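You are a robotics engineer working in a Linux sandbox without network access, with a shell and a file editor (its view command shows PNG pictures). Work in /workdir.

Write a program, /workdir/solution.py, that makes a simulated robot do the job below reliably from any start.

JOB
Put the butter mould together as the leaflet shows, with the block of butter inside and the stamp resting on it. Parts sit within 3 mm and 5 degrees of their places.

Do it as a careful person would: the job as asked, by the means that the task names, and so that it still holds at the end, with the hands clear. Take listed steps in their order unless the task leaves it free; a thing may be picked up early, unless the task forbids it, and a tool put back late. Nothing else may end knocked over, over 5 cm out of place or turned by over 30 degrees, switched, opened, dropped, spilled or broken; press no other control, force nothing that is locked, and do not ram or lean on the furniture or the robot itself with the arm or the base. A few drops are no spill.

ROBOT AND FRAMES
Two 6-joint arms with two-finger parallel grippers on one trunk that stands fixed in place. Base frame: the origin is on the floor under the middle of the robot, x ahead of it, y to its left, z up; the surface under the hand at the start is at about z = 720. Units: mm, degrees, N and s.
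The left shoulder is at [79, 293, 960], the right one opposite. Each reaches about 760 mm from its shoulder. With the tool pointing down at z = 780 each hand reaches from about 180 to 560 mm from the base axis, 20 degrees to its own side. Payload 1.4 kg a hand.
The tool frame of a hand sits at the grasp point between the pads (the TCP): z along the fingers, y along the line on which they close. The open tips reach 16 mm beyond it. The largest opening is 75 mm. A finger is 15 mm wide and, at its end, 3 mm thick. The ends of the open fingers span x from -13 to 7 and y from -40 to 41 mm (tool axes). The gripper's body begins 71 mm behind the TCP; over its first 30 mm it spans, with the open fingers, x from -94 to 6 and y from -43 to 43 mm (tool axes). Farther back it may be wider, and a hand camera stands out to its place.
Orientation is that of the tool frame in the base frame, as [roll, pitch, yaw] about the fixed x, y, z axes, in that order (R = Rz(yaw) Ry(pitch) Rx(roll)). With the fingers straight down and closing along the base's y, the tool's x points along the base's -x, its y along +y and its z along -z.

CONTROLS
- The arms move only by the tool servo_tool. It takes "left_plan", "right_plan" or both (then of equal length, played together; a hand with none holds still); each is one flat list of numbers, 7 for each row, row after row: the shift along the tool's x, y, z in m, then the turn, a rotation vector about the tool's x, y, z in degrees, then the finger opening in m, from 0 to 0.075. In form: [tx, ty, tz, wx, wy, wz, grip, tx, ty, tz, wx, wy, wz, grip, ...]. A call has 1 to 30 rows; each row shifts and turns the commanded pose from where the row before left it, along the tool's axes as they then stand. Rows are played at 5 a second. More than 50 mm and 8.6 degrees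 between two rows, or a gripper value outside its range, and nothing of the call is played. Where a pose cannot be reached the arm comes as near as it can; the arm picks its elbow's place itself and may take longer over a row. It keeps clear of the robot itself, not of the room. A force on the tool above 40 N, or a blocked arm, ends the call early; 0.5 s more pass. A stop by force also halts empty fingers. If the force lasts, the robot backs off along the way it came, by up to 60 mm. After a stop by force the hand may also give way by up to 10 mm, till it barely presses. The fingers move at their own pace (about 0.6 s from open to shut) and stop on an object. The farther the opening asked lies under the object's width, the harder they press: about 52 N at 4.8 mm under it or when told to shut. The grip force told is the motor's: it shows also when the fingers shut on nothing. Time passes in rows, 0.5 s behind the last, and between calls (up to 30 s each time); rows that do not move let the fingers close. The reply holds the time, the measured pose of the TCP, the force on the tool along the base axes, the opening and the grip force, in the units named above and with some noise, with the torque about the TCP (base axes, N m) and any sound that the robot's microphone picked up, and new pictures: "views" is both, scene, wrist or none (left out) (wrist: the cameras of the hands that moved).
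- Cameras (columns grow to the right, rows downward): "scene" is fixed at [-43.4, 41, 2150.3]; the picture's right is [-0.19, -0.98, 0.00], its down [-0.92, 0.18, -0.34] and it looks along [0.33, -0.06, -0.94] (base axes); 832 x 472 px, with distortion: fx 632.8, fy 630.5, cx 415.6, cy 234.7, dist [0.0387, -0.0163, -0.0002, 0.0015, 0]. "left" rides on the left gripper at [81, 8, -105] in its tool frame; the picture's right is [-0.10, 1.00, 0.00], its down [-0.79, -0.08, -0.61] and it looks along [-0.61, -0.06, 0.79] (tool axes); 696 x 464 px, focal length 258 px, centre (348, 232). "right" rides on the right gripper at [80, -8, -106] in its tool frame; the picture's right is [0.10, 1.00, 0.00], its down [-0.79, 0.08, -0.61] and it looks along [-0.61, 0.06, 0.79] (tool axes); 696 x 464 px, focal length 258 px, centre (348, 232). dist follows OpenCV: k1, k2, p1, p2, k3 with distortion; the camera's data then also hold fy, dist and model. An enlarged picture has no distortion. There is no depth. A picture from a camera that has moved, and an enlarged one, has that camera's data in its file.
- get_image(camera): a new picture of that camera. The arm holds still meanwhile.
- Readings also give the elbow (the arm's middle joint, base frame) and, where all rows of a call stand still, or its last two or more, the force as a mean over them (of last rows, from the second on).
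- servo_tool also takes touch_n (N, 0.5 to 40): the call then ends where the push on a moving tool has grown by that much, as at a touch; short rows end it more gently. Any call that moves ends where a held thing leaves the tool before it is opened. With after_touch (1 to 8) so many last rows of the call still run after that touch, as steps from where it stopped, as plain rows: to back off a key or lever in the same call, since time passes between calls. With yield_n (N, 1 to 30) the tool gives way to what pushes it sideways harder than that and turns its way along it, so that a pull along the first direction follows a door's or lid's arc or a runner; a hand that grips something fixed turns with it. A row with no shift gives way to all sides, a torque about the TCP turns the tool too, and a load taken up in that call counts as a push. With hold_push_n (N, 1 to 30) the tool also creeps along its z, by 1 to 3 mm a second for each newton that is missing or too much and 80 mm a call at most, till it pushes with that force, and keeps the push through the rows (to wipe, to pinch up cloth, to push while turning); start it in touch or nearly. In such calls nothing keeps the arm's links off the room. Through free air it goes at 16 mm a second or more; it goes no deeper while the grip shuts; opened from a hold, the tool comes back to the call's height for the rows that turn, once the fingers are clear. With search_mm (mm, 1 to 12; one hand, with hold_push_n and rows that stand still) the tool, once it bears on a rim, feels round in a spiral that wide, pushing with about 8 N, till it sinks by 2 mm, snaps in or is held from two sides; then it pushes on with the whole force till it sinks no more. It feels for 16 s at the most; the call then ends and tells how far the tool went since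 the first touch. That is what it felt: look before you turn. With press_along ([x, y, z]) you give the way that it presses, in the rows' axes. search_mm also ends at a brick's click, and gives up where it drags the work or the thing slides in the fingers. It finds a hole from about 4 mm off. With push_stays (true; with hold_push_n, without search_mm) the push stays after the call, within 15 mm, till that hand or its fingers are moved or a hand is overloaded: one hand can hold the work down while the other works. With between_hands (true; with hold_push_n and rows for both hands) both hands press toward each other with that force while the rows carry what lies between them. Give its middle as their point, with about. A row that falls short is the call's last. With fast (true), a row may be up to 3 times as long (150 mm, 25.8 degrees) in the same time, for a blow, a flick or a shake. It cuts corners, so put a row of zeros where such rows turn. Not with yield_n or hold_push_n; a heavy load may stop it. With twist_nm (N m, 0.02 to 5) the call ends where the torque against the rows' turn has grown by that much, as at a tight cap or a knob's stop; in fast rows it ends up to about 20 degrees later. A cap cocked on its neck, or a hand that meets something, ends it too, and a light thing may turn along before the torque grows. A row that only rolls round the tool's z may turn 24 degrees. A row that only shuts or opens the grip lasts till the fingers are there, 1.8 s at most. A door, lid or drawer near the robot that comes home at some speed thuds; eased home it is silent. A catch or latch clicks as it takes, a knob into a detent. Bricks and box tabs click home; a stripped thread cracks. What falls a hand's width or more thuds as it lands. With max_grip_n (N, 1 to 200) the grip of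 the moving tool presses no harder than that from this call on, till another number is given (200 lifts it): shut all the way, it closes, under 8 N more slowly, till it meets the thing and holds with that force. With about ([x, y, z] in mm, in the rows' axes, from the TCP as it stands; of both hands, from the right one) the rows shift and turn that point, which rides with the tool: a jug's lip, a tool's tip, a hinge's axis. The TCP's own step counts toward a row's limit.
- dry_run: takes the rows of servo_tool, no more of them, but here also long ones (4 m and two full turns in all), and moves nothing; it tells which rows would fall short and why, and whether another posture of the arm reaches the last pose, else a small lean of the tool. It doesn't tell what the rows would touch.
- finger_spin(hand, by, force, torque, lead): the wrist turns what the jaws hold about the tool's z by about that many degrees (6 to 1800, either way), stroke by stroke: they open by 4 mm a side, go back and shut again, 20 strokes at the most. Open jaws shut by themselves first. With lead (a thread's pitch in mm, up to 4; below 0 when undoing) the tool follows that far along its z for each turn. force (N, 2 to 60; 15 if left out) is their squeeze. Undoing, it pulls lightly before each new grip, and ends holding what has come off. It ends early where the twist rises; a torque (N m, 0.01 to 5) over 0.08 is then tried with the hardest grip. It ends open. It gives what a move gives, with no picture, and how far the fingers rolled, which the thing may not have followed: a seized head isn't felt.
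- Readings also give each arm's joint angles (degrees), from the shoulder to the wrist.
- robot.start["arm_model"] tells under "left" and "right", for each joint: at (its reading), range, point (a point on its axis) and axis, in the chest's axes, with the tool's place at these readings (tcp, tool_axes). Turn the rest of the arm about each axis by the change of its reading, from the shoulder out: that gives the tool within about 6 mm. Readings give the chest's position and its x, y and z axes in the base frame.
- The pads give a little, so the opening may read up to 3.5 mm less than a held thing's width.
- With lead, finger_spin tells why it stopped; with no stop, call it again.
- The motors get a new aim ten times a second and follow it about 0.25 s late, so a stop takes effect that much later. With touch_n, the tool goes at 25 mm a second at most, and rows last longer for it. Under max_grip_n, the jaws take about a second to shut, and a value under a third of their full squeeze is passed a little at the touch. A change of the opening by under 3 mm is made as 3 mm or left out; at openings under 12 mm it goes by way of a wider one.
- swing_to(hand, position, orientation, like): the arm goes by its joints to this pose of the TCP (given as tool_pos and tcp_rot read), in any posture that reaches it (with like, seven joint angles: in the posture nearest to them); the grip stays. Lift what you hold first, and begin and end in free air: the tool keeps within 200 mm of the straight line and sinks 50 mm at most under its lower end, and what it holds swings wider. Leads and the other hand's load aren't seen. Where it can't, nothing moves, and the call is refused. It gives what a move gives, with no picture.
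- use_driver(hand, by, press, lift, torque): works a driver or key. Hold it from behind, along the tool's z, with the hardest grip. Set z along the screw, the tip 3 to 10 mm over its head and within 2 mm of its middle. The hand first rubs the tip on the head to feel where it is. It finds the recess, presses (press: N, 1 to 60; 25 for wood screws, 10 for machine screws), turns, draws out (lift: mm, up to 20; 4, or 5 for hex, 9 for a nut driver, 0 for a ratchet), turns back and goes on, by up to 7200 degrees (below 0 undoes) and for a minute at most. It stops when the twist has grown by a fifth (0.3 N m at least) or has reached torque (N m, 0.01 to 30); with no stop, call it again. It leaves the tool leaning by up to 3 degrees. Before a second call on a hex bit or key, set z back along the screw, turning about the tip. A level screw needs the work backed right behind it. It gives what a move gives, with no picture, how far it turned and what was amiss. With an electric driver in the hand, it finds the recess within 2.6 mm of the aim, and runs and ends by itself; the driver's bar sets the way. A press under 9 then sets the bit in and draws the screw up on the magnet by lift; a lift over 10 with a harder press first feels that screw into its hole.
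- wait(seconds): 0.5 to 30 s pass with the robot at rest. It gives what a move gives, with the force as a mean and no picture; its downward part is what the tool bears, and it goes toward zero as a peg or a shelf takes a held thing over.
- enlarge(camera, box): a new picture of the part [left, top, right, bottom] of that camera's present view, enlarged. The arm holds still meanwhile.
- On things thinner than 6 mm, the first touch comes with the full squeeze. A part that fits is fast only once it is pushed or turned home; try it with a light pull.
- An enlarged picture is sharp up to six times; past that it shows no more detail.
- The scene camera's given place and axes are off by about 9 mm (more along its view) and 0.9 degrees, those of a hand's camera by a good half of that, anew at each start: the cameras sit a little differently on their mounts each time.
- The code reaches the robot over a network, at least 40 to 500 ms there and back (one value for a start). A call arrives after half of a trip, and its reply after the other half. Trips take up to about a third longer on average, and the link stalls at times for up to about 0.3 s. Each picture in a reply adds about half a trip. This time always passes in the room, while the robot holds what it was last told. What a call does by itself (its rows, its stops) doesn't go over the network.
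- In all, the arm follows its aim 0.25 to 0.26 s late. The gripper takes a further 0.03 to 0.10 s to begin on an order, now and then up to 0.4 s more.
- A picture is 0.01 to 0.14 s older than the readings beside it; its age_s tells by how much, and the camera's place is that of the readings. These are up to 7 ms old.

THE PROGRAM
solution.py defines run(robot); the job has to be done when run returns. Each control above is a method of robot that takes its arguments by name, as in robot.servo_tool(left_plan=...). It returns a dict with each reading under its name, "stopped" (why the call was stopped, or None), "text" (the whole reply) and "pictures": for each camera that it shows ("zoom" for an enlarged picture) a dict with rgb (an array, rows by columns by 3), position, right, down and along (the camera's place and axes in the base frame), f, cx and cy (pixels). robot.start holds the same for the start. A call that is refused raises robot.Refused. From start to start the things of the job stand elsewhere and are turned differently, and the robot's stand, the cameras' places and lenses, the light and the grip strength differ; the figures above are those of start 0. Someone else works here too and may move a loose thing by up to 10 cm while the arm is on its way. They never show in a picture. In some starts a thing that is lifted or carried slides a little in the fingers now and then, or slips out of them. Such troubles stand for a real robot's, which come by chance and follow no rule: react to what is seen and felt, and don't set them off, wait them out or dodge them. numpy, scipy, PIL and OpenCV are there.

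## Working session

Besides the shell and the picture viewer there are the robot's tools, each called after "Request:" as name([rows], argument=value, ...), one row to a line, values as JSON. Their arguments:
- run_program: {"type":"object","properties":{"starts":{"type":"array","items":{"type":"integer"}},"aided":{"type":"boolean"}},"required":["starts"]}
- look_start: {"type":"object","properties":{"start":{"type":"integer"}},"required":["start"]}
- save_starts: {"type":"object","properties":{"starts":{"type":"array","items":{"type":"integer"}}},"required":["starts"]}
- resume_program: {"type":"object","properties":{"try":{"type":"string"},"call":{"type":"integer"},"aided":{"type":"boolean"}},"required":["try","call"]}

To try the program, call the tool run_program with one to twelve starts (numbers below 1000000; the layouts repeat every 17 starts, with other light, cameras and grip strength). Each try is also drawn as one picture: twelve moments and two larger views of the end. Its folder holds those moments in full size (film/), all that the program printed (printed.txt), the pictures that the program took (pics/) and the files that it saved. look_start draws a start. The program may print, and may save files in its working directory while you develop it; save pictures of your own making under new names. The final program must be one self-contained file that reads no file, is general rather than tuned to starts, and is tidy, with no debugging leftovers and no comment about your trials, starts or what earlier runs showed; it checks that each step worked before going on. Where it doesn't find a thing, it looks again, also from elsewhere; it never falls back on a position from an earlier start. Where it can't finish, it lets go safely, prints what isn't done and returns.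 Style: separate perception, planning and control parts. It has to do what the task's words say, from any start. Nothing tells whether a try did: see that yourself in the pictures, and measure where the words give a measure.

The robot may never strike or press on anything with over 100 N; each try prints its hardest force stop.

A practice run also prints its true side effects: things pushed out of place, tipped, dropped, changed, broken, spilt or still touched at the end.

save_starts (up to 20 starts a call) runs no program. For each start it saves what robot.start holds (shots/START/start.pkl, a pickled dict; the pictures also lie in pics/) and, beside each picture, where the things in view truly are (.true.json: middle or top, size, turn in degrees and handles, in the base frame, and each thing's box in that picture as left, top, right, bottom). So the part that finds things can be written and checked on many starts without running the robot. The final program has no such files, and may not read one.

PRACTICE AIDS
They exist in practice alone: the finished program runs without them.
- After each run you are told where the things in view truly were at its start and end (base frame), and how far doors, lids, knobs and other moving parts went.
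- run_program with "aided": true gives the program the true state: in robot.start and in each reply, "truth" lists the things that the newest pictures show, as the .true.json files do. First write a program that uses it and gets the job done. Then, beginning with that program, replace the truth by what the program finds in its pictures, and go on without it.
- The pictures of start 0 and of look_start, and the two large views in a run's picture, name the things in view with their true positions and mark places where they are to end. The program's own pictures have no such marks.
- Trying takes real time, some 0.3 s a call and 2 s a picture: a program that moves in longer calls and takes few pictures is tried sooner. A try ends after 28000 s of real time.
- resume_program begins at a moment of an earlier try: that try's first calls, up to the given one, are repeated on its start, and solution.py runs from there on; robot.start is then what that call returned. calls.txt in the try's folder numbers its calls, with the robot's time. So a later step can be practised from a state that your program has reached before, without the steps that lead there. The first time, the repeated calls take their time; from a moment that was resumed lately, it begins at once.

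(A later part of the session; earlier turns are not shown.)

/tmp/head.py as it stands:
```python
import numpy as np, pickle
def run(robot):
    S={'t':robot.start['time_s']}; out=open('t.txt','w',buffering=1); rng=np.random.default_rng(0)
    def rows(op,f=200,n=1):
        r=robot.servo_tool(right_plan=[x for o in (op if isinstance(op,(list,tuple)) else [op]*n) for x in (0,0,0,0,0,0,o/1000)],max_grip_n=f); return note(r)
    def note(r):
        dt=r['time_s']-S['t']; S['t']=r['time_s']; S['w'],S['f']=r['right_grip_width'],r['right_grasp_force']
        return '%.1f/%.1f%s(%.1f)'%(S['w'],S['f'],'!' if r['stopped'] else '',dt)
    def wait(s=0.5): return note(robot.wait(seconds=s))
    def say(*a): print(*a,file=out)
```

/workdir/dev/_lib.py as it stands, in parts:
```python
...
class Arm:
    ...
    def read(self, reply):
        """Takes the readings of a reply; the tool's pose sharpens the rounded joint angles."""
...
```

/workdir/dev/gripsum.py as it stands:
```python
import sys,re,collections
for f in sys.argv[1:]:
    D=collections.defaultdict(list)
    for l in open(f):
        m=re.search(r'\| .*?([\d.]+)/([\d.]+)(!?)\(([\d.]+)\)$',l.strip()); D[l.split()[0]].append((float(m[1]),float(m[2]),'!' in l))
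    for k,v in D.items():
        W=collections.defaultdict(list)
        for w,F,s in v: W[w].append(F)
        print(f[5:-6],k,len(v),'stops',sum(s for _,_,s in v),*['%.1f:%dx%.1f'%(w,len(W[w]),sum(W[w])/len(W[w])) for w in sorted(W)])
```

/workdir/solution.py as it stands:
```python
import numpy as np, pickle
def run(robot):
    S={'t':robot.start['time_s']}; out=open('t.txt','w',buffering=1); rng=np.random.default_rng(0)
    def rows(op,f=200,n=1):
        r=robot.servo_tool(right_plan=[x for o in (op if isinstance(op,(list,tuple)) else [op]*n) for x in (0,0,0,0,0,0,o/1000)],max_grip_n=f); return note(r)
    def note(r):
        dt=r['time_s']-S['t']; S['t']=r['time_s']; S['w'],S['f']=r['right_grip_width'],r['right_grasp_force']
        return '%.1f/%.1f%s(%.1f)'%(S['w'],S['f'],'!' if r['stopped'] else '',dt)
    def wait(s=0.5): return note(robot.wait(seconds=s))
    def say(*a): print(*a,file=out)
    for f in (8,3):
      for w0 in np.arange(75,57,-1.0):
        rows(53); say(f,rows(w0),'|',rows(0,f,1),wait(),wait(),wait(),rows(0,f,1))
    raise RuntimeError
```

```bash
cd /workdir && cat $(ls -d runs/* | tail -1)/t.txt
```

```text
8 74.9/0.0(1.0) | 47.5/4.9(2.5) 47.5/5.4(1.1) 47.5/5.1(1.0) 47.5/5.1(1.1) 47.5/4.8(0.8)
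8 73.8/0.1(1.0) | 47.2/6.3(2.6) 47.2/6.9(1.0) 47.2/6.2(1.1) 47.2/6.7(1.0) 47.2/6.1(0.8)
8 73.4/0.0(0.9) | 47.5/5.2(2.4) 47.5/5.5(1.1) 47.5/5.7(1.0) 47.5/5.7(1.1) 47.5/5.5(0.7)
8 71.6/0.0(1.0) | 47.5/5.1(2.3) 47.5/5.0(1.1) 47.5/5.2(1.0) 47.5/4.8(1.1) 47.5/5.2(0.8)
8 70.6/0.1(1.0) | 47.5/5.3(2.2) 47.5/4.8(1.0) 47.5/4.6(1.1) 47.5/5.0(1.0) 47.5/5.2(0.8)
8 69.8/0.0(1.0) | 47.2/6.2(2.2) 47.2/6.6(1.0) 47.2/6.2(1.1) 47.2/6.2(1.1) 47.2/5.8(0.7)
8 69.1/0.1(0.9) | 46.4/9.7(2.4) 46.4/10.0(1.1) 46.4/9.0(1.0) 46.4/9.5(1.1) 46.4/10.4(0.7)
8 67.7/0.0(1.0) | 47.5/5.3(2.1) 47.5/4.6(1.1) 47.5/5.6(1.0) 47.5/4.8(1.1) 47.5/5.2(0.8)
8 66.6/0.1(1.0) | 47.2/6.6(1.9) 47.2/6.7(1.1) 47.2/5.8(1.1) 47.2/6.4(1.0) 47.2/6.7(0.8)
8 66.2/0.1(1.0) | 47.2/6.6(1.8) 47.2/6.6(1.0) 47.2/6.9(1.1) 47.2/7.1(1.1) 47.2/6.7(0.7)
8 65.2/0.0(0.9) | 46.4/9.7(2.0) 46.8/9.8(1.1) 46.4/9.2(1.0) 46.4/9.7(1.1) 46.4/9.7(0.7)
8 63.7/0.0(1.0) | 46.8/8.6(1.7) 46.8/9.1(1.1) 46.8/8.8(1.0) 46.8/8.7(1.1) 46.8/9.1(0.8)
8 62.6/0.1(1.0) | 46.8/8.1(2.0) 46.8/9.1(1.0) 46.8/8.6(1.1) 46.8/9.1(1.0) 46.8/8.5(0.8)
8 61.9/0.0(1.0) | 47.5/4.8(1.6) 47.5/4.8(1.0) 47.5/5.5(1.1) 47.5/5.3(1.0) 47.5/4.9(0.8)
8 60.8/0.1(0.9) | 47.2/6.4(1.6) 47.2/6.8(1.1) 47.2/6.8(1.0) 47.2/5.4(1.1) 47.2/6.1(0.8)
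8 60.5/0.1(1.0) | 46.4/9.7(1.6) 46.4/9.6(1.0) 46.4/9.3(1.1) 46.4/10.4(1.0) 46.4/9.9(0.8)
8 58.7/0.0(0.9) | 47.2/6.6(1.6) 47.2/6.5(1.0) 47.2/6.2(1.3) 47.2/6.9(1.1) 47.2/6.6(0.7)
8 58.3/0.2(1.0) | 47.5/5.4(1.3) 47.5/5.1(1.1) 47.5/5.2(1.0) 47.5/4.9(1.1) 47.5/5.5(0.8)
3 74.5/0.0(1.0) | 48.2/3.6(2.5) 48.2/3.7(1.1) 48.2/3.9(1.1) 48.2/3.6(1.0) 48.2/3.2(1.0)
3 74.2/0.0(0.9) | 46.8/8.8(2.4) 44.3/1.6(1.1) 42.5/3.5(1.0) 43.6/8.0(1.1) 43.6/7.0(0.7)
3 72.7/0.1(1.0) | 43.9/6.2(2.5) 43.9/5.7(1.1) 43.9/6.5(1.0) 43.9/5.5(1.1) 43.9/6.9(0.8)
3 72.0/0.1(1.2) | 44.6/3.9(2.6) 44.6/3.5(1.0) 44.6/3.8(1.1) 44.6/3.9(1.0) 44.6/4.1(0.8)
3 70.6/0.1(0.9) | 44.3/4.7(2.6) 44.3/4.6(1.0) 44.3/5.0(1.1) 44.3/4.6(1.0) 44.3/4.5(0.8)
3 70.2/0.1(0.9) | 44.3/4.2(2.4) 44.3/4.5(1.1) 44.3/5.2(1.0) 44.3/5.0(1.1) 44.3/4.7(0.7)
3 69.1/0.1(1.0) | 43.6/6.9(2.5) 43.6/7.0(1.1) 43.6/7.2(1.0) 43.6/7.2(1.1) 43.6/6.7(0.8)
3 67.7/0.1(1.0) | 44.3/4.2(2.2) 44.3/4.4(1.0) 44.3/4.7(1.1) 44.3/4.2(1.0) 44.3/5.0(0.8)
3 67.3/0.1(0.9) | 44.3/5.3(2.2) 44.3/5.2(1.0) 44.3/4.9(1.1) 44.3/5.6(1.1) 44.3/5.1(0.7)
3 66.2/0.1(0.9) | 43.6/7.5(2.0) 43.6/6.8(1.1) 43.6/7.1(1.0) 43.6/7.1(1.1) 43.6/6.9(0.7)
3 64.8/0.0(1.0) | 44.3/4.1(2.1) 44.3/4.0(1.1) 44.3/3.9(1.0) 44.3/4.0(1.1) 44.3/4.0(0.8)
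3 64.4/0.2(1.4) | 44.3/5.3(2.0) 44.3/5.0(1.0) 44.3/4.9(1.1) 44.3/4.6(1.0) 44.3/5.2(0.8)
3 63.4/0.0(0.9) | 43.6/7.4(1.8) 43.6/7.3(1.1) 43.6/7.3(1.0) 43.6/7.5(1.1) 43.6/7.9(0.7)
3 61.6/0.0(1.0) | 44.3/4.9(1.9) 44.3/4.5(1.1) 44.3/4.4(1.0) 44.3/4.6(1.1) 44.3/4.0(0.8)
3 61.6/0.1(1.0) | 44.3/4.5(1.9) 44.3/5.3(1.1) 44.3/4.9(1.1) 44.3/5.3(1.0) 44.3/4.6(0.8)
3 60.1/0.0(0.8) | 44.6/3.4(1.8) 44.6/3.3(1.0) 44.6/3.3(1.1) 44.6/3.7(1.0) 44.6/3.4(0.8)
3 58.7/0.0(1.0) | 44.3/4.6(1.6) 44.3/4.1(1.0) 44.3/4.4(1.1) 44.3/4.2(1.1) 44.3/4.1(0.7)
3 58.3/0.0(1.0) | 44.3/4.8(1.7) 44.3/5.0(1.1) 44.3/5.2(1.0) 44.3/4.9(1.1) 44.3/5.0(0.7)
```

```bash
cd /workdir && sed 's/right_/left_/g' /tmp/head.py > solution.py; cat >> solution.py <<'E'
    for f in (1,3,8,8,8,12,17,20,30,45):
        rows(75); say(f,'|',rows(0,f,1),*[wait(0.5+0.03*k) for k in range(3)])
    for f in (200,8):
      for d in (0.5,1,1.5,2,2.5,3,3.5,4,5,6,7,8,9,10):
        rows(75); a=rows(52); say(f,d,a,'|',rows(52-d,f,1),wait(),rows(52-d,f,1),'back',rows(52,f,1))
    raise RuntimeError
E
```

```text
(no output)
```

Request:
resume_program(try="065_start1077", call=277, aided=true)

```text
start 1077: the program crashed; ended at 734 s after 218 calls; force stops 0; side effects: none; picture: runs/071_start1077/film.png
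truly, at the start (base frame, mm): butter mould base middle [443.0, 58.0, 731.0], turned 149.0 degrees; grooved side board middle [688.0, 313.0, 763.0], turned -77.0 degrees; dark end board middle [322.0, 254.0, 758.0], turned -93.0 degrees; grooved side board middle [610.0, 295.0, 763.0], turned -77.0 degrees; dark end board middle [325.0, 314.0, 758.0], turned -93.0 degrees; mould hoop middle [344.0, -379.0, 728.0], turned -69.0 degrees; block of cold butter middle [590.0, -128.0, 743.0], turned 140.0 degrees; butter stamp middle [550.0, -258.0, 749.0], turned 62.0 degrees; short board rack middle [323.0, 284.0, 732.0], turned -3.0 degrees; butter slab middle [349.0, -198.0, 725.0], turned -93.0 degrees; long board rack middle [649.0, 304.0, 732.0], turned -77.0 degrees
truly, at the end (base frame, mm): butter mould base middle [441.0, 59.0, 731.0], turned 149.0 degrees; grooved side board middle [457.0, 88.0, 767.0], turned -31.0 degrees; dark end board middle [484.0, 33.0, 772.0], turned -31.0 degrees; grooved side board middle [423.0, 31.0, 767.0], turned 149.0 degrees; dark end board middle [396.0, 87.0, 772.0], turned -31.0 degrees; mould hoop middle [440.0, 60.0, 794.0], turned -31.0 degrees; block of cold butter middle [590.0, -128.0, 743.0], turned 140.0 degrees; butter stamp middle [550.0, -258.0, 749.0], turned 62.0 degrees; butter mould leaflet middle [780.0, -77.0, 853.0], turned -91.0 degrees; butter slab middle [349.0, -198.0, 725.0], turned -93.0 degrees; short board rack middle [323.0, 284.0, 732.0], turned -3.0 degrees; long board rack middle [545.0, 294.0, 732.0], turned -73.0 degrees; whey pail middle [812.0, -514.0, 790.0], turned -93.0 degrees
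Traceback (most recent call last):
  File "solution.py", line 16, in run
    raise RuntimeError
RuntimeError
```

```bash
cd /workdir && cat $(ls -d runs/* | tail -1)/t.txt
```

```text
1 | 0.0/0.1(5.1) 0.0/0.1(1.1) 0.0/0.0(1.1) 0.0/0.1(1.1)
3 | 0.0/0.2(5.1) 0.0/0.1(1.1) 0.0/0.1(1.1) 0.0/0.1(1.1)
8 | 0.0/0.1(5.1) 0.0/0.0(1.1) 0.0/0.0(1.0) 0.0/0.0(1.2)
8 | 0.0/0.2(5.1) 0.0/0.1(1.1) 0.0/0.2(1.0) 0.0/0.0(1.2)
8 | 0.0/0.1(5.3) 0.0/0.0(1.1) 0.0/0.1(1.0) 0.0/0.0(1.2)
12 | 0.0/0.1(5.3) 0.0/0.1(1.1) 0.0/0.1(1.0) 0.0/0.1(1.2)
17 | 0.0/0.1(5.1) 0.0/0.0(1.1) 0.0/0.1(1.0) 0.0/0.0(1.2)
20 | 0.0/0.0(5.2) 0.0/0.0(1.1) 0.0/0.0(1.0) 0.0/0.0(1.2)
30 | 0.0/35.2(3.4) 0.0/34.7(1.1) 0.0/35.2(1.0) 0.0/35.2(1.2)
45 | 0.0/24.2(2.8) 0.0/24.1(1.1) 0.0/23.9(1.0) 0.0/23.6(1.2)
200 0.5 51.8/0.0(1.0) | 51.8/0.1(0.8) 51.8/0.1(1.0) 51.8/0.0(0.8) back 51.8/0.0(0.8)
200 1 51.8/0.1(1.0) | 51.8/0.0(0.8) 51.8/0.1(1.0) 51.8/0.0(0.8) back 51.8/0.1(0.7)
200 1.5 51.8/0.0(1.0) | 51.8/0.0(0.7) 51.8/0.0(1.1) 51.8/0.1(0.7) back 51.8/0.0(0.8)
200 2 51.8/0.0(0.9) | 49.0/0.1(0.8) 49.0/0.0(1.1) 49.0/0.0(0.7) back 51.8/0.0(0.8)
200 2.5 51.8/0.0(0.9) | 49.0/0.0(0.8) 49.0/0.0(1.0) 49.0/0.0(0.8) back 51.8/0.1(1.3)
200 3 51.8/0.1(0.9) | 49.0/0.0(0.8) 49.0/0.1(1.0) 49.0/0.1(0.8) back 51.8/0.0(1.3)
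200 3.5 51.8/0.1(1.0) | 49.0/0.1(1.3) 49.0/0.1(1.0) 49.0/0.0(0.8) back 51.8/0.1(0.8)
200 4 51.8/0.0(1.0) | 47.9/0.0(1.3) 47.9/0.0(1.0) 47.9/0.0(0.8) back 51.8/0.1(1.3)
200 5 51.8/0.0(1.0) | 47.2/0.1(0.8) 47.2/0.1(1.0) 47.2/0.0(0.8) back 51.8/0.1(1.0)
200 6 51.8/0.3(1.0) | 46.1/0.1(0.9) 46.1/0.0(1.1) 46.1/0.1(0.8) back 51.8/0.0(0.9)
200 7 51.8/0.1(1.0) | 45.0/0.2(0.9) 45.0/0.0(1.1) 45.0/0.0(0.7) back 51.8/0.0(0.8)
200 8 51.8/0.0(0.9) | 43.9/0.0(1.0) 43.9/0.0(1.1) 43.9/0.0(0.7) back 51.8/0.1(1.0)
200 9 51.8/0.0(1.0) | 42.8/0.1(1.0) 42.8/0.1(1.0) 42.8/0.0(0.8) back 51.8/0.1(1.0)
200 10 51.8/0.0(1.0) | 42.1/0.0(1.0) 42.1/0.1(1.0) 42.1/0.0(0.8) back 51.8/0.0(1.3)
8 0.5 51.8/0.1(1.0) | 51.8/0.0(0.7) 51.8/0.2(1.1) 51.8/0.0(0.8) back 51.8/0.0(0.7)
8 1 51.8/0.1(1.0) | 51.8/0.0(0.7) 51.8/0.0(1.1) 51.8/0.0(0.7) back 51.8/0.0(0.8)
8 1.5 51.8/0.1(0.9) | 51.8/0.0(0.8) 51.8/0.1(1.1) 51.8/0.1(0.7) back 51.8/0.1(0.8)
8 2 51.8/0.0(1.0) | 49.0/0.1(0.8) 49.0/0.0(1.0) 49.0/0.0(0.8) back 51.8/0.1(0.8)
8 2.5 51.8/0.0(0.9) | 49.0/0.0(0.8) 49.0/0.1(1.0) 49.0/0.0(0.8) back 51.8/0.1(1.3)
8 3 51.8/0.2(1.0) | 49.0/0.1(0.8) 49.0/0.1(1.0) 49.0/0.0(0.8) back 51.8/0.0(1.3)
8 3.5 51.8/0.0(1.0) | 49.0/0.1(1.3) 49.0/0.0(1.0) 49.0/0.1(0.8) back 51.8/0.0(1.3)
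8 4 51.8/0.0(1.0) | 47.9/0.0(1.3) 47.9/0.0(1.0) 47.9/0.0(0.8) back 51.8/0.0(1.3)
8 5 51.8/0.2(1.0) | 47.9/0.0(1.0) 47.9/0.0(1.0) 47.9/0.1(0.8) back 51.8/0.1(1.3)
8 6 51.8/0.0(1.0) | 46.1/0.0(1.0) 46.1/0.0(1.0) 46.1/0.1(0.8) back 52.2/0.1(0.9)
8 7 51.8/0.2(1.0) | 46.1/0.1(0.9) 46.1/0.1(1.1) 46.1/0.0(0.8) back 51.8/0.0(0.7)
8 8 51.8/0.0(0.9) | 42.8/0.1(1.0) 42.8/0.1(1.1) 42.8/0.0(0.7) back 51.8/0.0(1.0)
8 9 51.8/0.1(0.9) | 42.8/0.2(1.0) 42.8/0.1(1.0) 42.8/0.0(0.8) back 51.8/0.0(1.2)
8 10 51.8/0.1(1.0) | 42.8/0.0(1.0) 42.8/0.0(1.0) 42.8/0.0(0.8) back 51.8/0.0(1.0)
```

```bash
cd /workdir && cat /tmp/head.py > solution.py; cat >> solution.py <<'E'
    for ask in (48,47,46,45,44,43,42,41,40):
        for k in range(4):
            say(ask,rows(53+k),'|',rows(ask,200,1),wait())
    raise RuntimeError
E
```

```text
(no output)
```

Request:
resume_program(try="065_start1077", call=277, aided=true)

```text
start 1077: the program crashed; ended at 589 s after 108 calls; force stops 0; side effects: bm butter broken; bm butter is still touched; picture: runs/072_start1077/film.png
truly, at the start (base frame, mm): butter mould base middle [443.0, 58.0, 731.0], turned 149.0 degrees; grooved side board middle [688.0, 313.0, 763.0], turned -77.0 degrees; dark end board middle [322.0, 254.0, 758.0], turned -93.0 degrees; grooved side board middle [610.0, 295.0, 763.0], turned -77.0 degrees; dark end board middle [325.0, 314.0, 758.0], turned -93.0 degrees; mould hoop middle [344.0, -379.0, 728.0], turned -69.0 degrees; block of cold butter middle [590.0, -128.0, 743.0], turned 140.0 degrees; butter stamp middle [550.0, -258.0, 749.0], turned 62.0 degrees; short board rack middle [323.0, 284.0, 732.0], turned -3.0 degrees; butter slab middle [349.0, -198.0, 725.0], turned -93.0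 degrees; long board rack middle [649.0, 304.0, 732.0], turned -77.0 degrees
truly, at the end (base frame, mm): butter mould base middle [441.0, 59.0, 731.0], turned 149.0 degrees; grooved side board middle [457.0, 88.0, 767.0], turned -31.0 degrees; dark end board middle [484.0, 33.0, 772.0], turned -31.0 degrees; grooved side board middle [423.0, 31.0, 767.0], turned 149.0 degrees; dark end board middle [396.0, 87.0, 772.0], turned -31.0 degrees; mould hoop middle [440.0, 60.0, 794.0], turned -31.0 degrees; block of cold butter middle [592.0, -125.0, 743.0], turned 140.0 degrees; butter stamp middle [550.0, -258.0, 749.0], turned 62.0 degrees; butter mould leaflet middle [780.0, -77.0, 853.0], turned -91.0 degrees; butter slab middle [349.0, -198.0, 725.0], turned -93.0 degrees; short board rack middle [323.0, 284.0, 732.0], turned -3.0 degrees; long board rack middle [545.0, 294.0, 732.0], turned -73.0 degrees; whey pail middle [812.0, -514.0, 790.0], turned -93.0 degrees
Traceback (most recent call last):
  File "solution.py", line 14, in run
    raise RuntimeError
RuntimeError
```

```bash
cd /workdir && cat $(ls -d runs/* | tail -1)/t.txt
```

```text
48 52.9/0.3(1.0) | 48.2/3.0(1.0) 48.2/2.9(1.0)
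48 54.4/0.0(1.0) | 47.2/6.7!(1.4) 47.2/7.3(1.1)
48 55.1/0.1(1.0) | 47.2/7.6!(1.0) 47.2/8.5(1.1)
48 56.2/0.1(1.0) | 48.6/2.7(0.9) 48.6/2.5(1.1)
47 53.6/0.0(0.9) | 46.8/8.6!(1.1) 46.8/8.3(1.0)
47 54.0/0.0(1.0) | 47.5/5.4(1.0) 47.5/4.9(1.0)
47 54.7/0.2(0.8) | 47.5/5.6(0.9) 47.5/5.5(1.1)
47 55.4/0.1(1.0) | 47.5/5.7(0.9) 47.5/5.4(1.1)
46 52.6/0.1(0.9) | 46.8/8.7(1.0) 46.8/7.9(1.1)
46 54.0/0.1(0.9) | 47.2/7.0(1.0) 47.2/7.3(1.0)
46 55.1/0.0(1.0) | 47.2/6.6(0.8) 47.2/6.2(1.0)
46 56.2/0.1(1.0) | 47.2/6.5(1.0) 47.2/6.5(1.0)
45 53.3/0.0(1.0) | 46.8/8.8(1.0) 46.8/9.2(1.0)
45 53.6/0.0(1.0) | 46.4/10.4(0.9) 46.4/10.5(1.1)
45 54.4/0.2(1.0) | 46.4/11.2(0.9) 46.4/10.8(1.1)
45 56.5/0.0(0.9) | 46.8/8.4(0.8) 46.8/8.8(1.0)
44 52.9/0.0(1.0) | 46.1/13.7(1.0) 46.1/13.4(1.0)
44 54.0/0.1(1.0) | 46.1/12.7(1.0) 46.1/12.6(1.0)
44 55.1/0.2(1.2) | 46.1/12.4(0.9) 46.1/12.4(1.1)
44 56.2/0.0(1.0) | 46.4/11.5(0.9) 46.4/12.1(1.1)
43 53.3/0.0(1.0) | 45.4/14.8(0.9) 45.0/15.1(1.1)
43 54.0/0.0(0.9) | 45.4/13.0(1.0) 45.4/13.2(1.1)
43 55.4/0.1(0.9) | 45.0/15.3(1.0) 45.0/15.2(1.0)
43 55.8/0.1(1.0) | 45.0/14.0(1.0) 45.0/13.7(1.0)
42 53.3/0.1(1.0) | 44.3/16.2(1.0) 44.3/16.0(1.0)
42 54.4/0.1(0.8) | 44.3/15.9(1.0) 44.3/15.8(1.0)
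42 55.1/0.1(1.0) | 44.3/12.6(0.9) 44.3/13.6(1.1)
42 56.5/0.0(1.0) | 44.3/16.5(0.9) 44.3/16.0(1.1)
41 53.3/0.0(0.9) | 43.6/17.3(1.0) 43.6/16.8(1.1)
41 53.6/0.1(0.9) | 43.2/16.9(1.0) 43.2/16.6(1.0)
41 55.4/0.1(1.0) | 43.6/16.5(1.0) 43.2/16.7(1.0)
41 56.2/0.0(1.0) | 43.6/16.6(1.0) 43.2/16.7(1.0)
40 53.3/0.1(0.8) | 42.1/18.6(1.3) 42.1/17.8(1.1)
40 54.0/0.1(1.0) | 42.5/17.3(0.9) 42.1/16.2(1.1)
40 55.1/0.1(0.9) | 42.5/16.1(1.0) 42.1/16.3(1.1)
40 56.2/0.1(0.9) | 42.5/16.3(1.0) 42.5/16.5(1.0)
```

```bash
cd /workdir && python3 - <<'E'
import glob,re,collections
for f in sorted(glob.glob('runs/047_start*/trials.txt'))+['runs/046_start%d/trials.txt'%k for k in (4,10,2,8)]:
    T=re.findall(r'([\d.]+)>([\d.]+)@(\d+):([\d.]+)/([\d.]+)(!?)\(([\d.]+)\)',open(f).read())
    T=[t for t in T if float(t[0])>70]
    W=collections.defaultdict(list)
    for t in T: W[float(t[3])].append((float(t[4]),float(t[6])))
    print(f[5:-11],'@'+T[0][2],len(T),*['%.1f:%dx%.1f(%.1f-%.1f)'%(w,len(v),sum(x for x,_ in v)/len(v),min(d for _,d in v),max(d for _,d in v)) for w,v in sorted(W.items())])
E
```

```text
047_start0 @10 101 46.4:3x11.6(2.7-2.8) 46.8:16x8.9(2.5-3.4) 47.2:38x7.9(2.5-3.2) 47.5:37x7.3(2.5-3.3) 47.9:7x7.0(2.5-2.7)
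047_start1 @8 101 46.8:7x9.2(2.9-3.5) 47.2:29x7.8(2.7-3.5) 47.6:35x8.4(2.7-3.6) 48.0:16x8.8(2.6-3.5) 48.4:9x10.4(2.7-3.5) 48.8:4x5.8(2.9-3.1) 49.1:1x5.1(2.7-2.7)
047_start10 @10 101 46.6:1x9.2(3.0-3.0) 46.7:1x10.3(3.1-3.1) 46.9:3x8.9(2.5-3.0) 47.0:35x8.1(2.5-3.0) 47.2:25x7.9(2.5-3.0) 47.4:14x8.7(2.5-3.0) 47.5:4x8.8(2.5-2.9) 47.7:5x8.4(2.5-2.6) 47.8:7x9.4(2.5-2.8) 48.0:1x9.3(2.8-2.8) 48.2:3x9.2(2.5-3.4) 48.3:1x7.4(3.3-3.3) 48.5:1x9.5(2.6-2.6)
047_start12 @10 101 46.7:1x9.7(2.8-2.8) 47.0:15x8.2(2.4-3.0) 47.3:45x7.6(2.4-2.9) 47.6:23x8.1(2.4-3.3) 47.8:3x8.8(2.4-2.8) 48.1:10x8.9(2.4-2.7) 48.4:3x9.4(2.4-2.8) 49.0:1x8.1(2.7-2.7)
047_start13 @10 101 45.4:10x10.5(2.5-3.0) 45.6:11x11.0(2.6-2.8) 45.8:19x11.0(2.5-3.0) 45.9:6x10.1(2.5-2.8) 46.0:15x9.5(2.5-3.5) 46.4:11x8.8(2.6-3.4) 46.6:6x7.2(2.5-3.3) 46.8:4x9.1(2.4-3.2) 46.9:4x7.7(2.4-3.3) 47.1:7x7.6(2.4-2.8) 47.2:6x6.5(2.4-3.0) 47.4:1x6.3(2.4-2.4) 47.5:1x7.6(2.8-2.8)
047_start14 @10 101 46.5:1x10.5(2.6-2.6) 46.6:4x10.5(2.8-2.9) 46.8:6x9.8(2.4-2.9) 46.9:8x8.6(2.4-2.8) 47.0:36x8.2(2.4-2.9) 47.2:14x8.6(2.4-2.9) 47.3:13x9.0(2.4-2.8) 47.5:11x9.1(2.4-2.9) 47.6:2x9.4(2.4-2.5) 47.9:2x9.9(2.4-2.5) 48.0:3x9.4(2.4-2.4) 48.2:1x8.4(3.1-3.1)
047_start15 @10 101 46.5:1x5.6(3.0-3.0) 46.7:2x9.8(3.4-3.4) 46.9:11x8.8(2.8-3.6) 47.1:35x7.9(2.7-3.4) 47.3:26x8.2(2.8-3.8) 47.5:6x8.4(2.8-2.9) 47.7:6x9.0(2.7-3.3) 47.9:4x8.5(2.8-3.2) 48.1:5x9.5(2.7-2.9) 48.3:4x9.6(2.8-2.8) 49.6:1x5.6(2.7-2.7)
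047_start16 @8 101 46.7:4x9.4(2.7-3.7) 46.9:6x8.5(2.7-3.3) 47.1:9x7.8(2.5-3.3) 47.3:16x8.4(2.5-3.0) 47.5:13x7.7(2.5-3.3) 47.7:13x8.5(2.5-3.3) 47.9:7x8.6(2.5-2.9) 48.1:10x9.2(2.5-3.2) 48.3:5x8.3(2.5-3.3) 48.5:5x7.2(2.5-2.7) 48.6:3x5.7(2.7-2.7) 48.8:4x5.4(2.7-3.2) 49.0:2x7.3(2.7-2.9) 49.8:1x5.6(2.6-2.6) 50.0:1x6.3(2.7-2.7) 50.2:1x7.2(2.3-2.3) 51.3:1x4.5(2.5-2.5)
047_start2 @8 101 46.4:2x12.9(2.6-2.6) 46.8:17x9.3(2.5-3.1) 47.2:39x7.6(2.3-3.1) 47.6:31x6.8(2.3-2.8) 48.0:8x6.2(2.4-3.2) 48.4:2x6.6(2.4-2.5) 48.8:1x7.5(2.3-2.3) 49.5:1x5.4(2.6-2.6)
047_start4 @12 101 45.2:2x10.8(2.8-2.9) 45.6:29x10.3(2.7-3.6) 46.0:19x10.6(2.7-3.1) 46.4:28x11.2(2.6-3.3) 46.8:5x12.2(2.6-3.3) 47.2:4x9.6(2.6-3.1) 47.6:7x7.5(2.5-3.0) 48.0:7x8.0(2.6-3.0)
047_start5 @12 101 45.9:8x11.5(2.7-3.1) 46.2:17x12.2(2.6-2.9) 46.5:13x11.5(2.5-3.3) 46.8:5x11.2(2.5-3.5) 47.1:13x8.5(2.5-3.0) 47.4:17x8.2(2.5-2.9) 47.7:19x9.0(2.5-2.9) 48.0:9x8.6(2.5-2.9)
047_start6 @12 101 45.8:6x11.8(2.7-3.2) 46.0:40x11.8(2.6-3.4) 46.2:12x11.1(2.7-3.1) 46.5:7x10.8(2.5-3.5) 46.7:4x10.7(2.5-3.4) 46.9:2x9.2(2.9-3.0) 47.1:6x8.2(2.5-3.1) 47.4:11x8.3(2.5-2.9) 47.6:12x9.0(2.5-3.0) 48.1:1x8.9(2.5-2.5)
046_start4 @6 50 47.2:50x7.8(3.6-4.1)
046_start10 @6 27 43.8:1x3.9(4.0-4.0) 46.7:3x8.8(3.5-4.3) 46.9:13x8.6(3.5-4.0) 47.0:1x8.5(3.5-3.5) 47.7:2x5.0(3.7-3.7) 47.8:7x4.7(3.7-3.8)
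046_start2 @10 50 47.2:30x6.5(2.5-2.9) 47.6:19x6.0(2.6-3.6) 48.0:1x4.1(3.5-3.5)
046_start8 @10 50 47.2:21x6.6(2.5-2.9) 47.3:25x6.6(2.5-3.6) 47.4:4x6.3(2.6-3.3)
```

```bash
cd /workdir && cat /tmp/head.py > solution.py; cat >> solution.py <<'E'
    for f,n in ((10,60),(12,60),(11,60)):
        for k in range(n):
            say(f,rows(rng.uniform(53,64)),'|',rows(0,f,3))
            if S['f']<1.9*(49.7-S['w'])-0.5: raise RuntimeError('broken')
    raise RuntimeError
E
```

```text
(no output)
```

Request:
resume_program(try="065_start1077", call=277, aided=true)

```text
start 1077: the program crashed; ended at 1002 s after 360 calls; force stops 0; side effects: bm butter is still touched; picture: runs/073_start1077/film.png
truly, at the start (base frame, mm): butter mould base middle [443.0, 58.0, 731.0], turned 149.0 degrees; grooved side board middle [688.0, 313.0, 763.0], turned -77.0 degrees; dark end board middle [322.0, 254.0, 758.0], turned -93.0 degrees; grooved side board middle [610.0, 295.0, 763.0], turned -77.0 degrees; dark end board middle [325.0, 314.0, 758.0], turned -93.0 degrees; mould hoop middle [344.0, -379.0, 728.0], turned -69.0 degrees; block of cold butter middle [590.0, -128.0, 743.0], turned 140.0 degrees; butter stamp middle [550.0, -258.0, 749.0], turned 62.0 degrees; short board rack middle [323.0, 284.0, 732.0], turned -3.0 degrees; butter slab middle [349.0, -198.0, 725.0], turned -93.0 degrees; long board rack middle [649.0, 304.0, 732.0], turned -77.0 degrees
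truly, at the end (base frame, mm): butter mould base middle [441.0, 59.0, 731.0], turned 149.0 degrees; grooved side board middle [457.0, 88.0, 767.0], turned -31.0 degrees; dark end board middle [484.0, 33.0, 772.0], turned -31.0 degrees; grooved side board middle [423.0, 31.0, 767.0], turned 149.0 degrees; dark end board middle [396.0, 87.0, 772.0], turned -31.0 degrees; mould hoop middle [440.0, 60.0, 794.0], turned -31.0 degrees; block of cold butter middle [592.0, -122.0, 743.0], turned 141.0 degrees; butter stamp middle [550.0, -258.0, 749.0], turned 62.0 degrees; butter mould leaflet middle [780.0, -77.0, 853.0], turned -91.0 degrees; butter slab middle [349.0, -198.0, 725.0], turned -93.0 degrees; short board rack middle [323.0, 284.0, 732.0], turned -3.0 degrees; long board rack middle [545.0, 294.0, 732.0], turned -73.0 degrees; whey pail middle [812.0, -514.0, 790.0], turned -93.0 degrees
Traceback (most recent call last):
  File "solution.py", line 15, in run
    raise RuntimeError
RuntimeError
```

```bash
cd /workdir && python3 dev/gripsum.py $(ls -d runs/* | tail -1)/t.txt; tail -n 25 $(ls -d runs/* | tail -1)/t.txt
```

```text
073_start1077 10 60 stops 0 46.4:25x10.8 46.8:17x9.3 47.2:11x6.9 47.5:7x6.4
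073_start1077 12 60 stops 0 46.4:37x11.4 46.8:20x9.2 47.2:3x7.9
073_start1077 11 60 stops 0 46.4:26x11.0 46.8:16x9.3 47.2:18x7.4
11 60.5/0.1(0.9) | 46.8/9.4(2.2)
11 63.7/0.1(0.9) | 46.4/11.4(2.6)
11 54.4/0.0(1.0) | 47.2/6.8(1.5)
11 62.3/0.0(1.0) | 46.8/9.9(2.0)
11 53.6/0.0(0.9) | 47.2/8.5(1.6)
11 56.9/0.0(1.0) | 47.2/7.5(1.7)
11 58.3/0.0(1.0) | 46.4/11.2(1.8)
11 58.3/0.1(0.9) | 46.4/10.8(2.2)
11 63.4/0.1(1.0) | 47.2/6.5(2.3)
11 61.2/0.0(1.0) | 46.4/11.0(2.0)
11 56.5/0.0(0.9) | 46.8/9.1(1.6)
11 55.8/0.1(1.0) | 46.4/11.9(1.7)
11 62.3/0.1(1.0) | 46.8/9.5(2.6)
11 62.6/0.0(0.9) | 47.2/8.1(2.0)
11 59.0/0.1(0.9) | 46.4/10.3(2.2)
11 56.5/0.0(1.0) | 47.2/8.3(1.7)
11 64.1/0.1(1.0) | 46.4/11.3(2.2)
11 56.5/0.0(0.9) | 46.8/8.8(1.6)
11 54.7/0.1(1.0) | 46.4/11.5(1.5)
11 62.3/0.1(1.0) | 46.8/9.9(2.0)
11 61.6/0.0(0.9) | 46.4/10.7(2.0)
11 60.5/0.1(0.9) | 46.4/12.1(2.5)
11 63.4/0.1(1.0) | 46.8/9.3(2.5)
11 62.6/0.1(0.9) | 47.2/7.5(2.6)
11 61.2/0.0(1.0) | 46.4/11.4(1.9)
```

```bash
cd /workdir && cat /tmp/head.py > solution.py; cat >> solution.py <<'E'
    for f,n in ((10,130),(8,60)):
        for k in range(n):
            say(f,rows(75 if k%2==0 else rng.uniform(70,75)),'|',rows(0,f,3),rows(0,f,3))
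            if S['f']<1.9*(49.7-S['w'])-0.5: raise RuntimeError('broken')
    raise RuntimeError
E
```

```text
(no output)
```

Request:
resume_program(try="058_start1048", call=348, aided=true)

```text
start 1048: the program crashed; ended at 1670 s after 570 calls; force stops 0; side effects: bm butter is still touched; picture: runs/074_start1048/film.png
truly, at the start (base frame, mm): butter mould base middle [530.0, -120.0, 731.0], turned -121.0 degrees; grooved side board middle [691.0, 196.0, 763.0], turned -68.0 degrees; dark end board middle [497.0, 141.0, 758.0], turned -91.0 degrees; grooved side board middle [617.0, 165.0, 763.0], turned -68.0 degrees; dark end board middle [498.0, 201.0, 758.0], turned -91.0 degrees; mould hoop middle [605.0, -445.0, 728.0], turned -83.0 degrees; block of cold butter middle [358.0, -274.0, 743.0], turned 87.0 degrees; butter stamp middle [475.0, -516.0, 749.0], turned -91.0 degrees; butter slab middle [444.0, -338.0, 725.0], turned -92.0 degrees; short board rack middle [498.0, 171.0, 732.0], turned -1.0 degrees
truly, at the end (base frame, mm): butter mould base middle [465.0, -42.0, 731.0], turned -103.0 degrees; grooved side board middle [432.0, -35.0, 767.0], turned 77.0 degrees; dark end board middle [453.0, -93.0, 772.0], turned -103.0 degrees; grooved side board middle [497.0, -50.0, 767.0], turned -103.0 degrees; dark end board middle [476.0, 9.0, 772.0], turned -103.0 degrees; mould hoop middle [464.0, -42.0, 794.0], turned -103.0 degrees; block of cold butter middle [358.0, -273.0, 743.0], turned 87.0 degrees; butter stamp middle [475.0, -516.0, 749.0], turned -91.0 degrees; butter slab middle [444.0, -338.0, 725.0], turned -92.0 degrees; short board rack middle [498.0, 171.0, 732.0], turned -1.0 degrees
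Traceback (most recent call last):
  File "solution.py", line 15, in run
    raise RuntimeError
RuntimeError
```

```bash
cd /workdir && python3 dev/gripsum.py $(ls -d runs/* | tail -1)/t.txt; tail -n 12 $(ls -d runs/* | tail -1)/t.txt
```

```text
074_start1048 10 130 stops 0 46.5:38x10.4 46.8:32x9.0 47.0:24x7.2 47.3:36x6.8
074_start1048 8 60 stops 0 45.9:1x11.9 46.2:11x9.5 46.5:6x7.8 46.8:32x6.5 47.0:10x5.1
8 75.0/0.1(1.0) | 46.8/6.5(3.0) 46.8/6.4(1.2)
8 73.9/0.0(1.0) | 47.0/5.4(3.0) 47.0/5.2(1.2)
8 75.0/0.0(1.1) | 46.8/6.3(3.2) 46.8/6.8(1.2)
8 74.8/0.1(1.0) | 46.8/6.6(3.0) 46.8/6.7(1.2)
8 74.8/0.0(1.0) | 46.8/6.5(3.0) 46.8/6.8(1.3)
8 74.8/0.1(1.0) | 46.5/8.0(2.8) 46.5/7.6(1.2)
8 75.0/0.1(1.0) | 46.8/6.9(3.0) 46.8/6.5(1.2)
8 69.7/0.2(1.0) | 47.3/5.0(2.6) 47.0/5.0(1.2)
8 75.0/0.1(1.1) | 46.8/6.4(2.8) 46.8/6.7(1.2)
8 74.8/0.1(1.0) | 46.2/9.1(3.2) 46.2/9.6(1.2)
8 75.0/0.1(1.0) | 46.2/8.9(3.6) 46.2/8.7(1.3)
8 75.0/0.1(1.0) | 46.8/6.5(2.8) 46.8/6.1(1.2)
```

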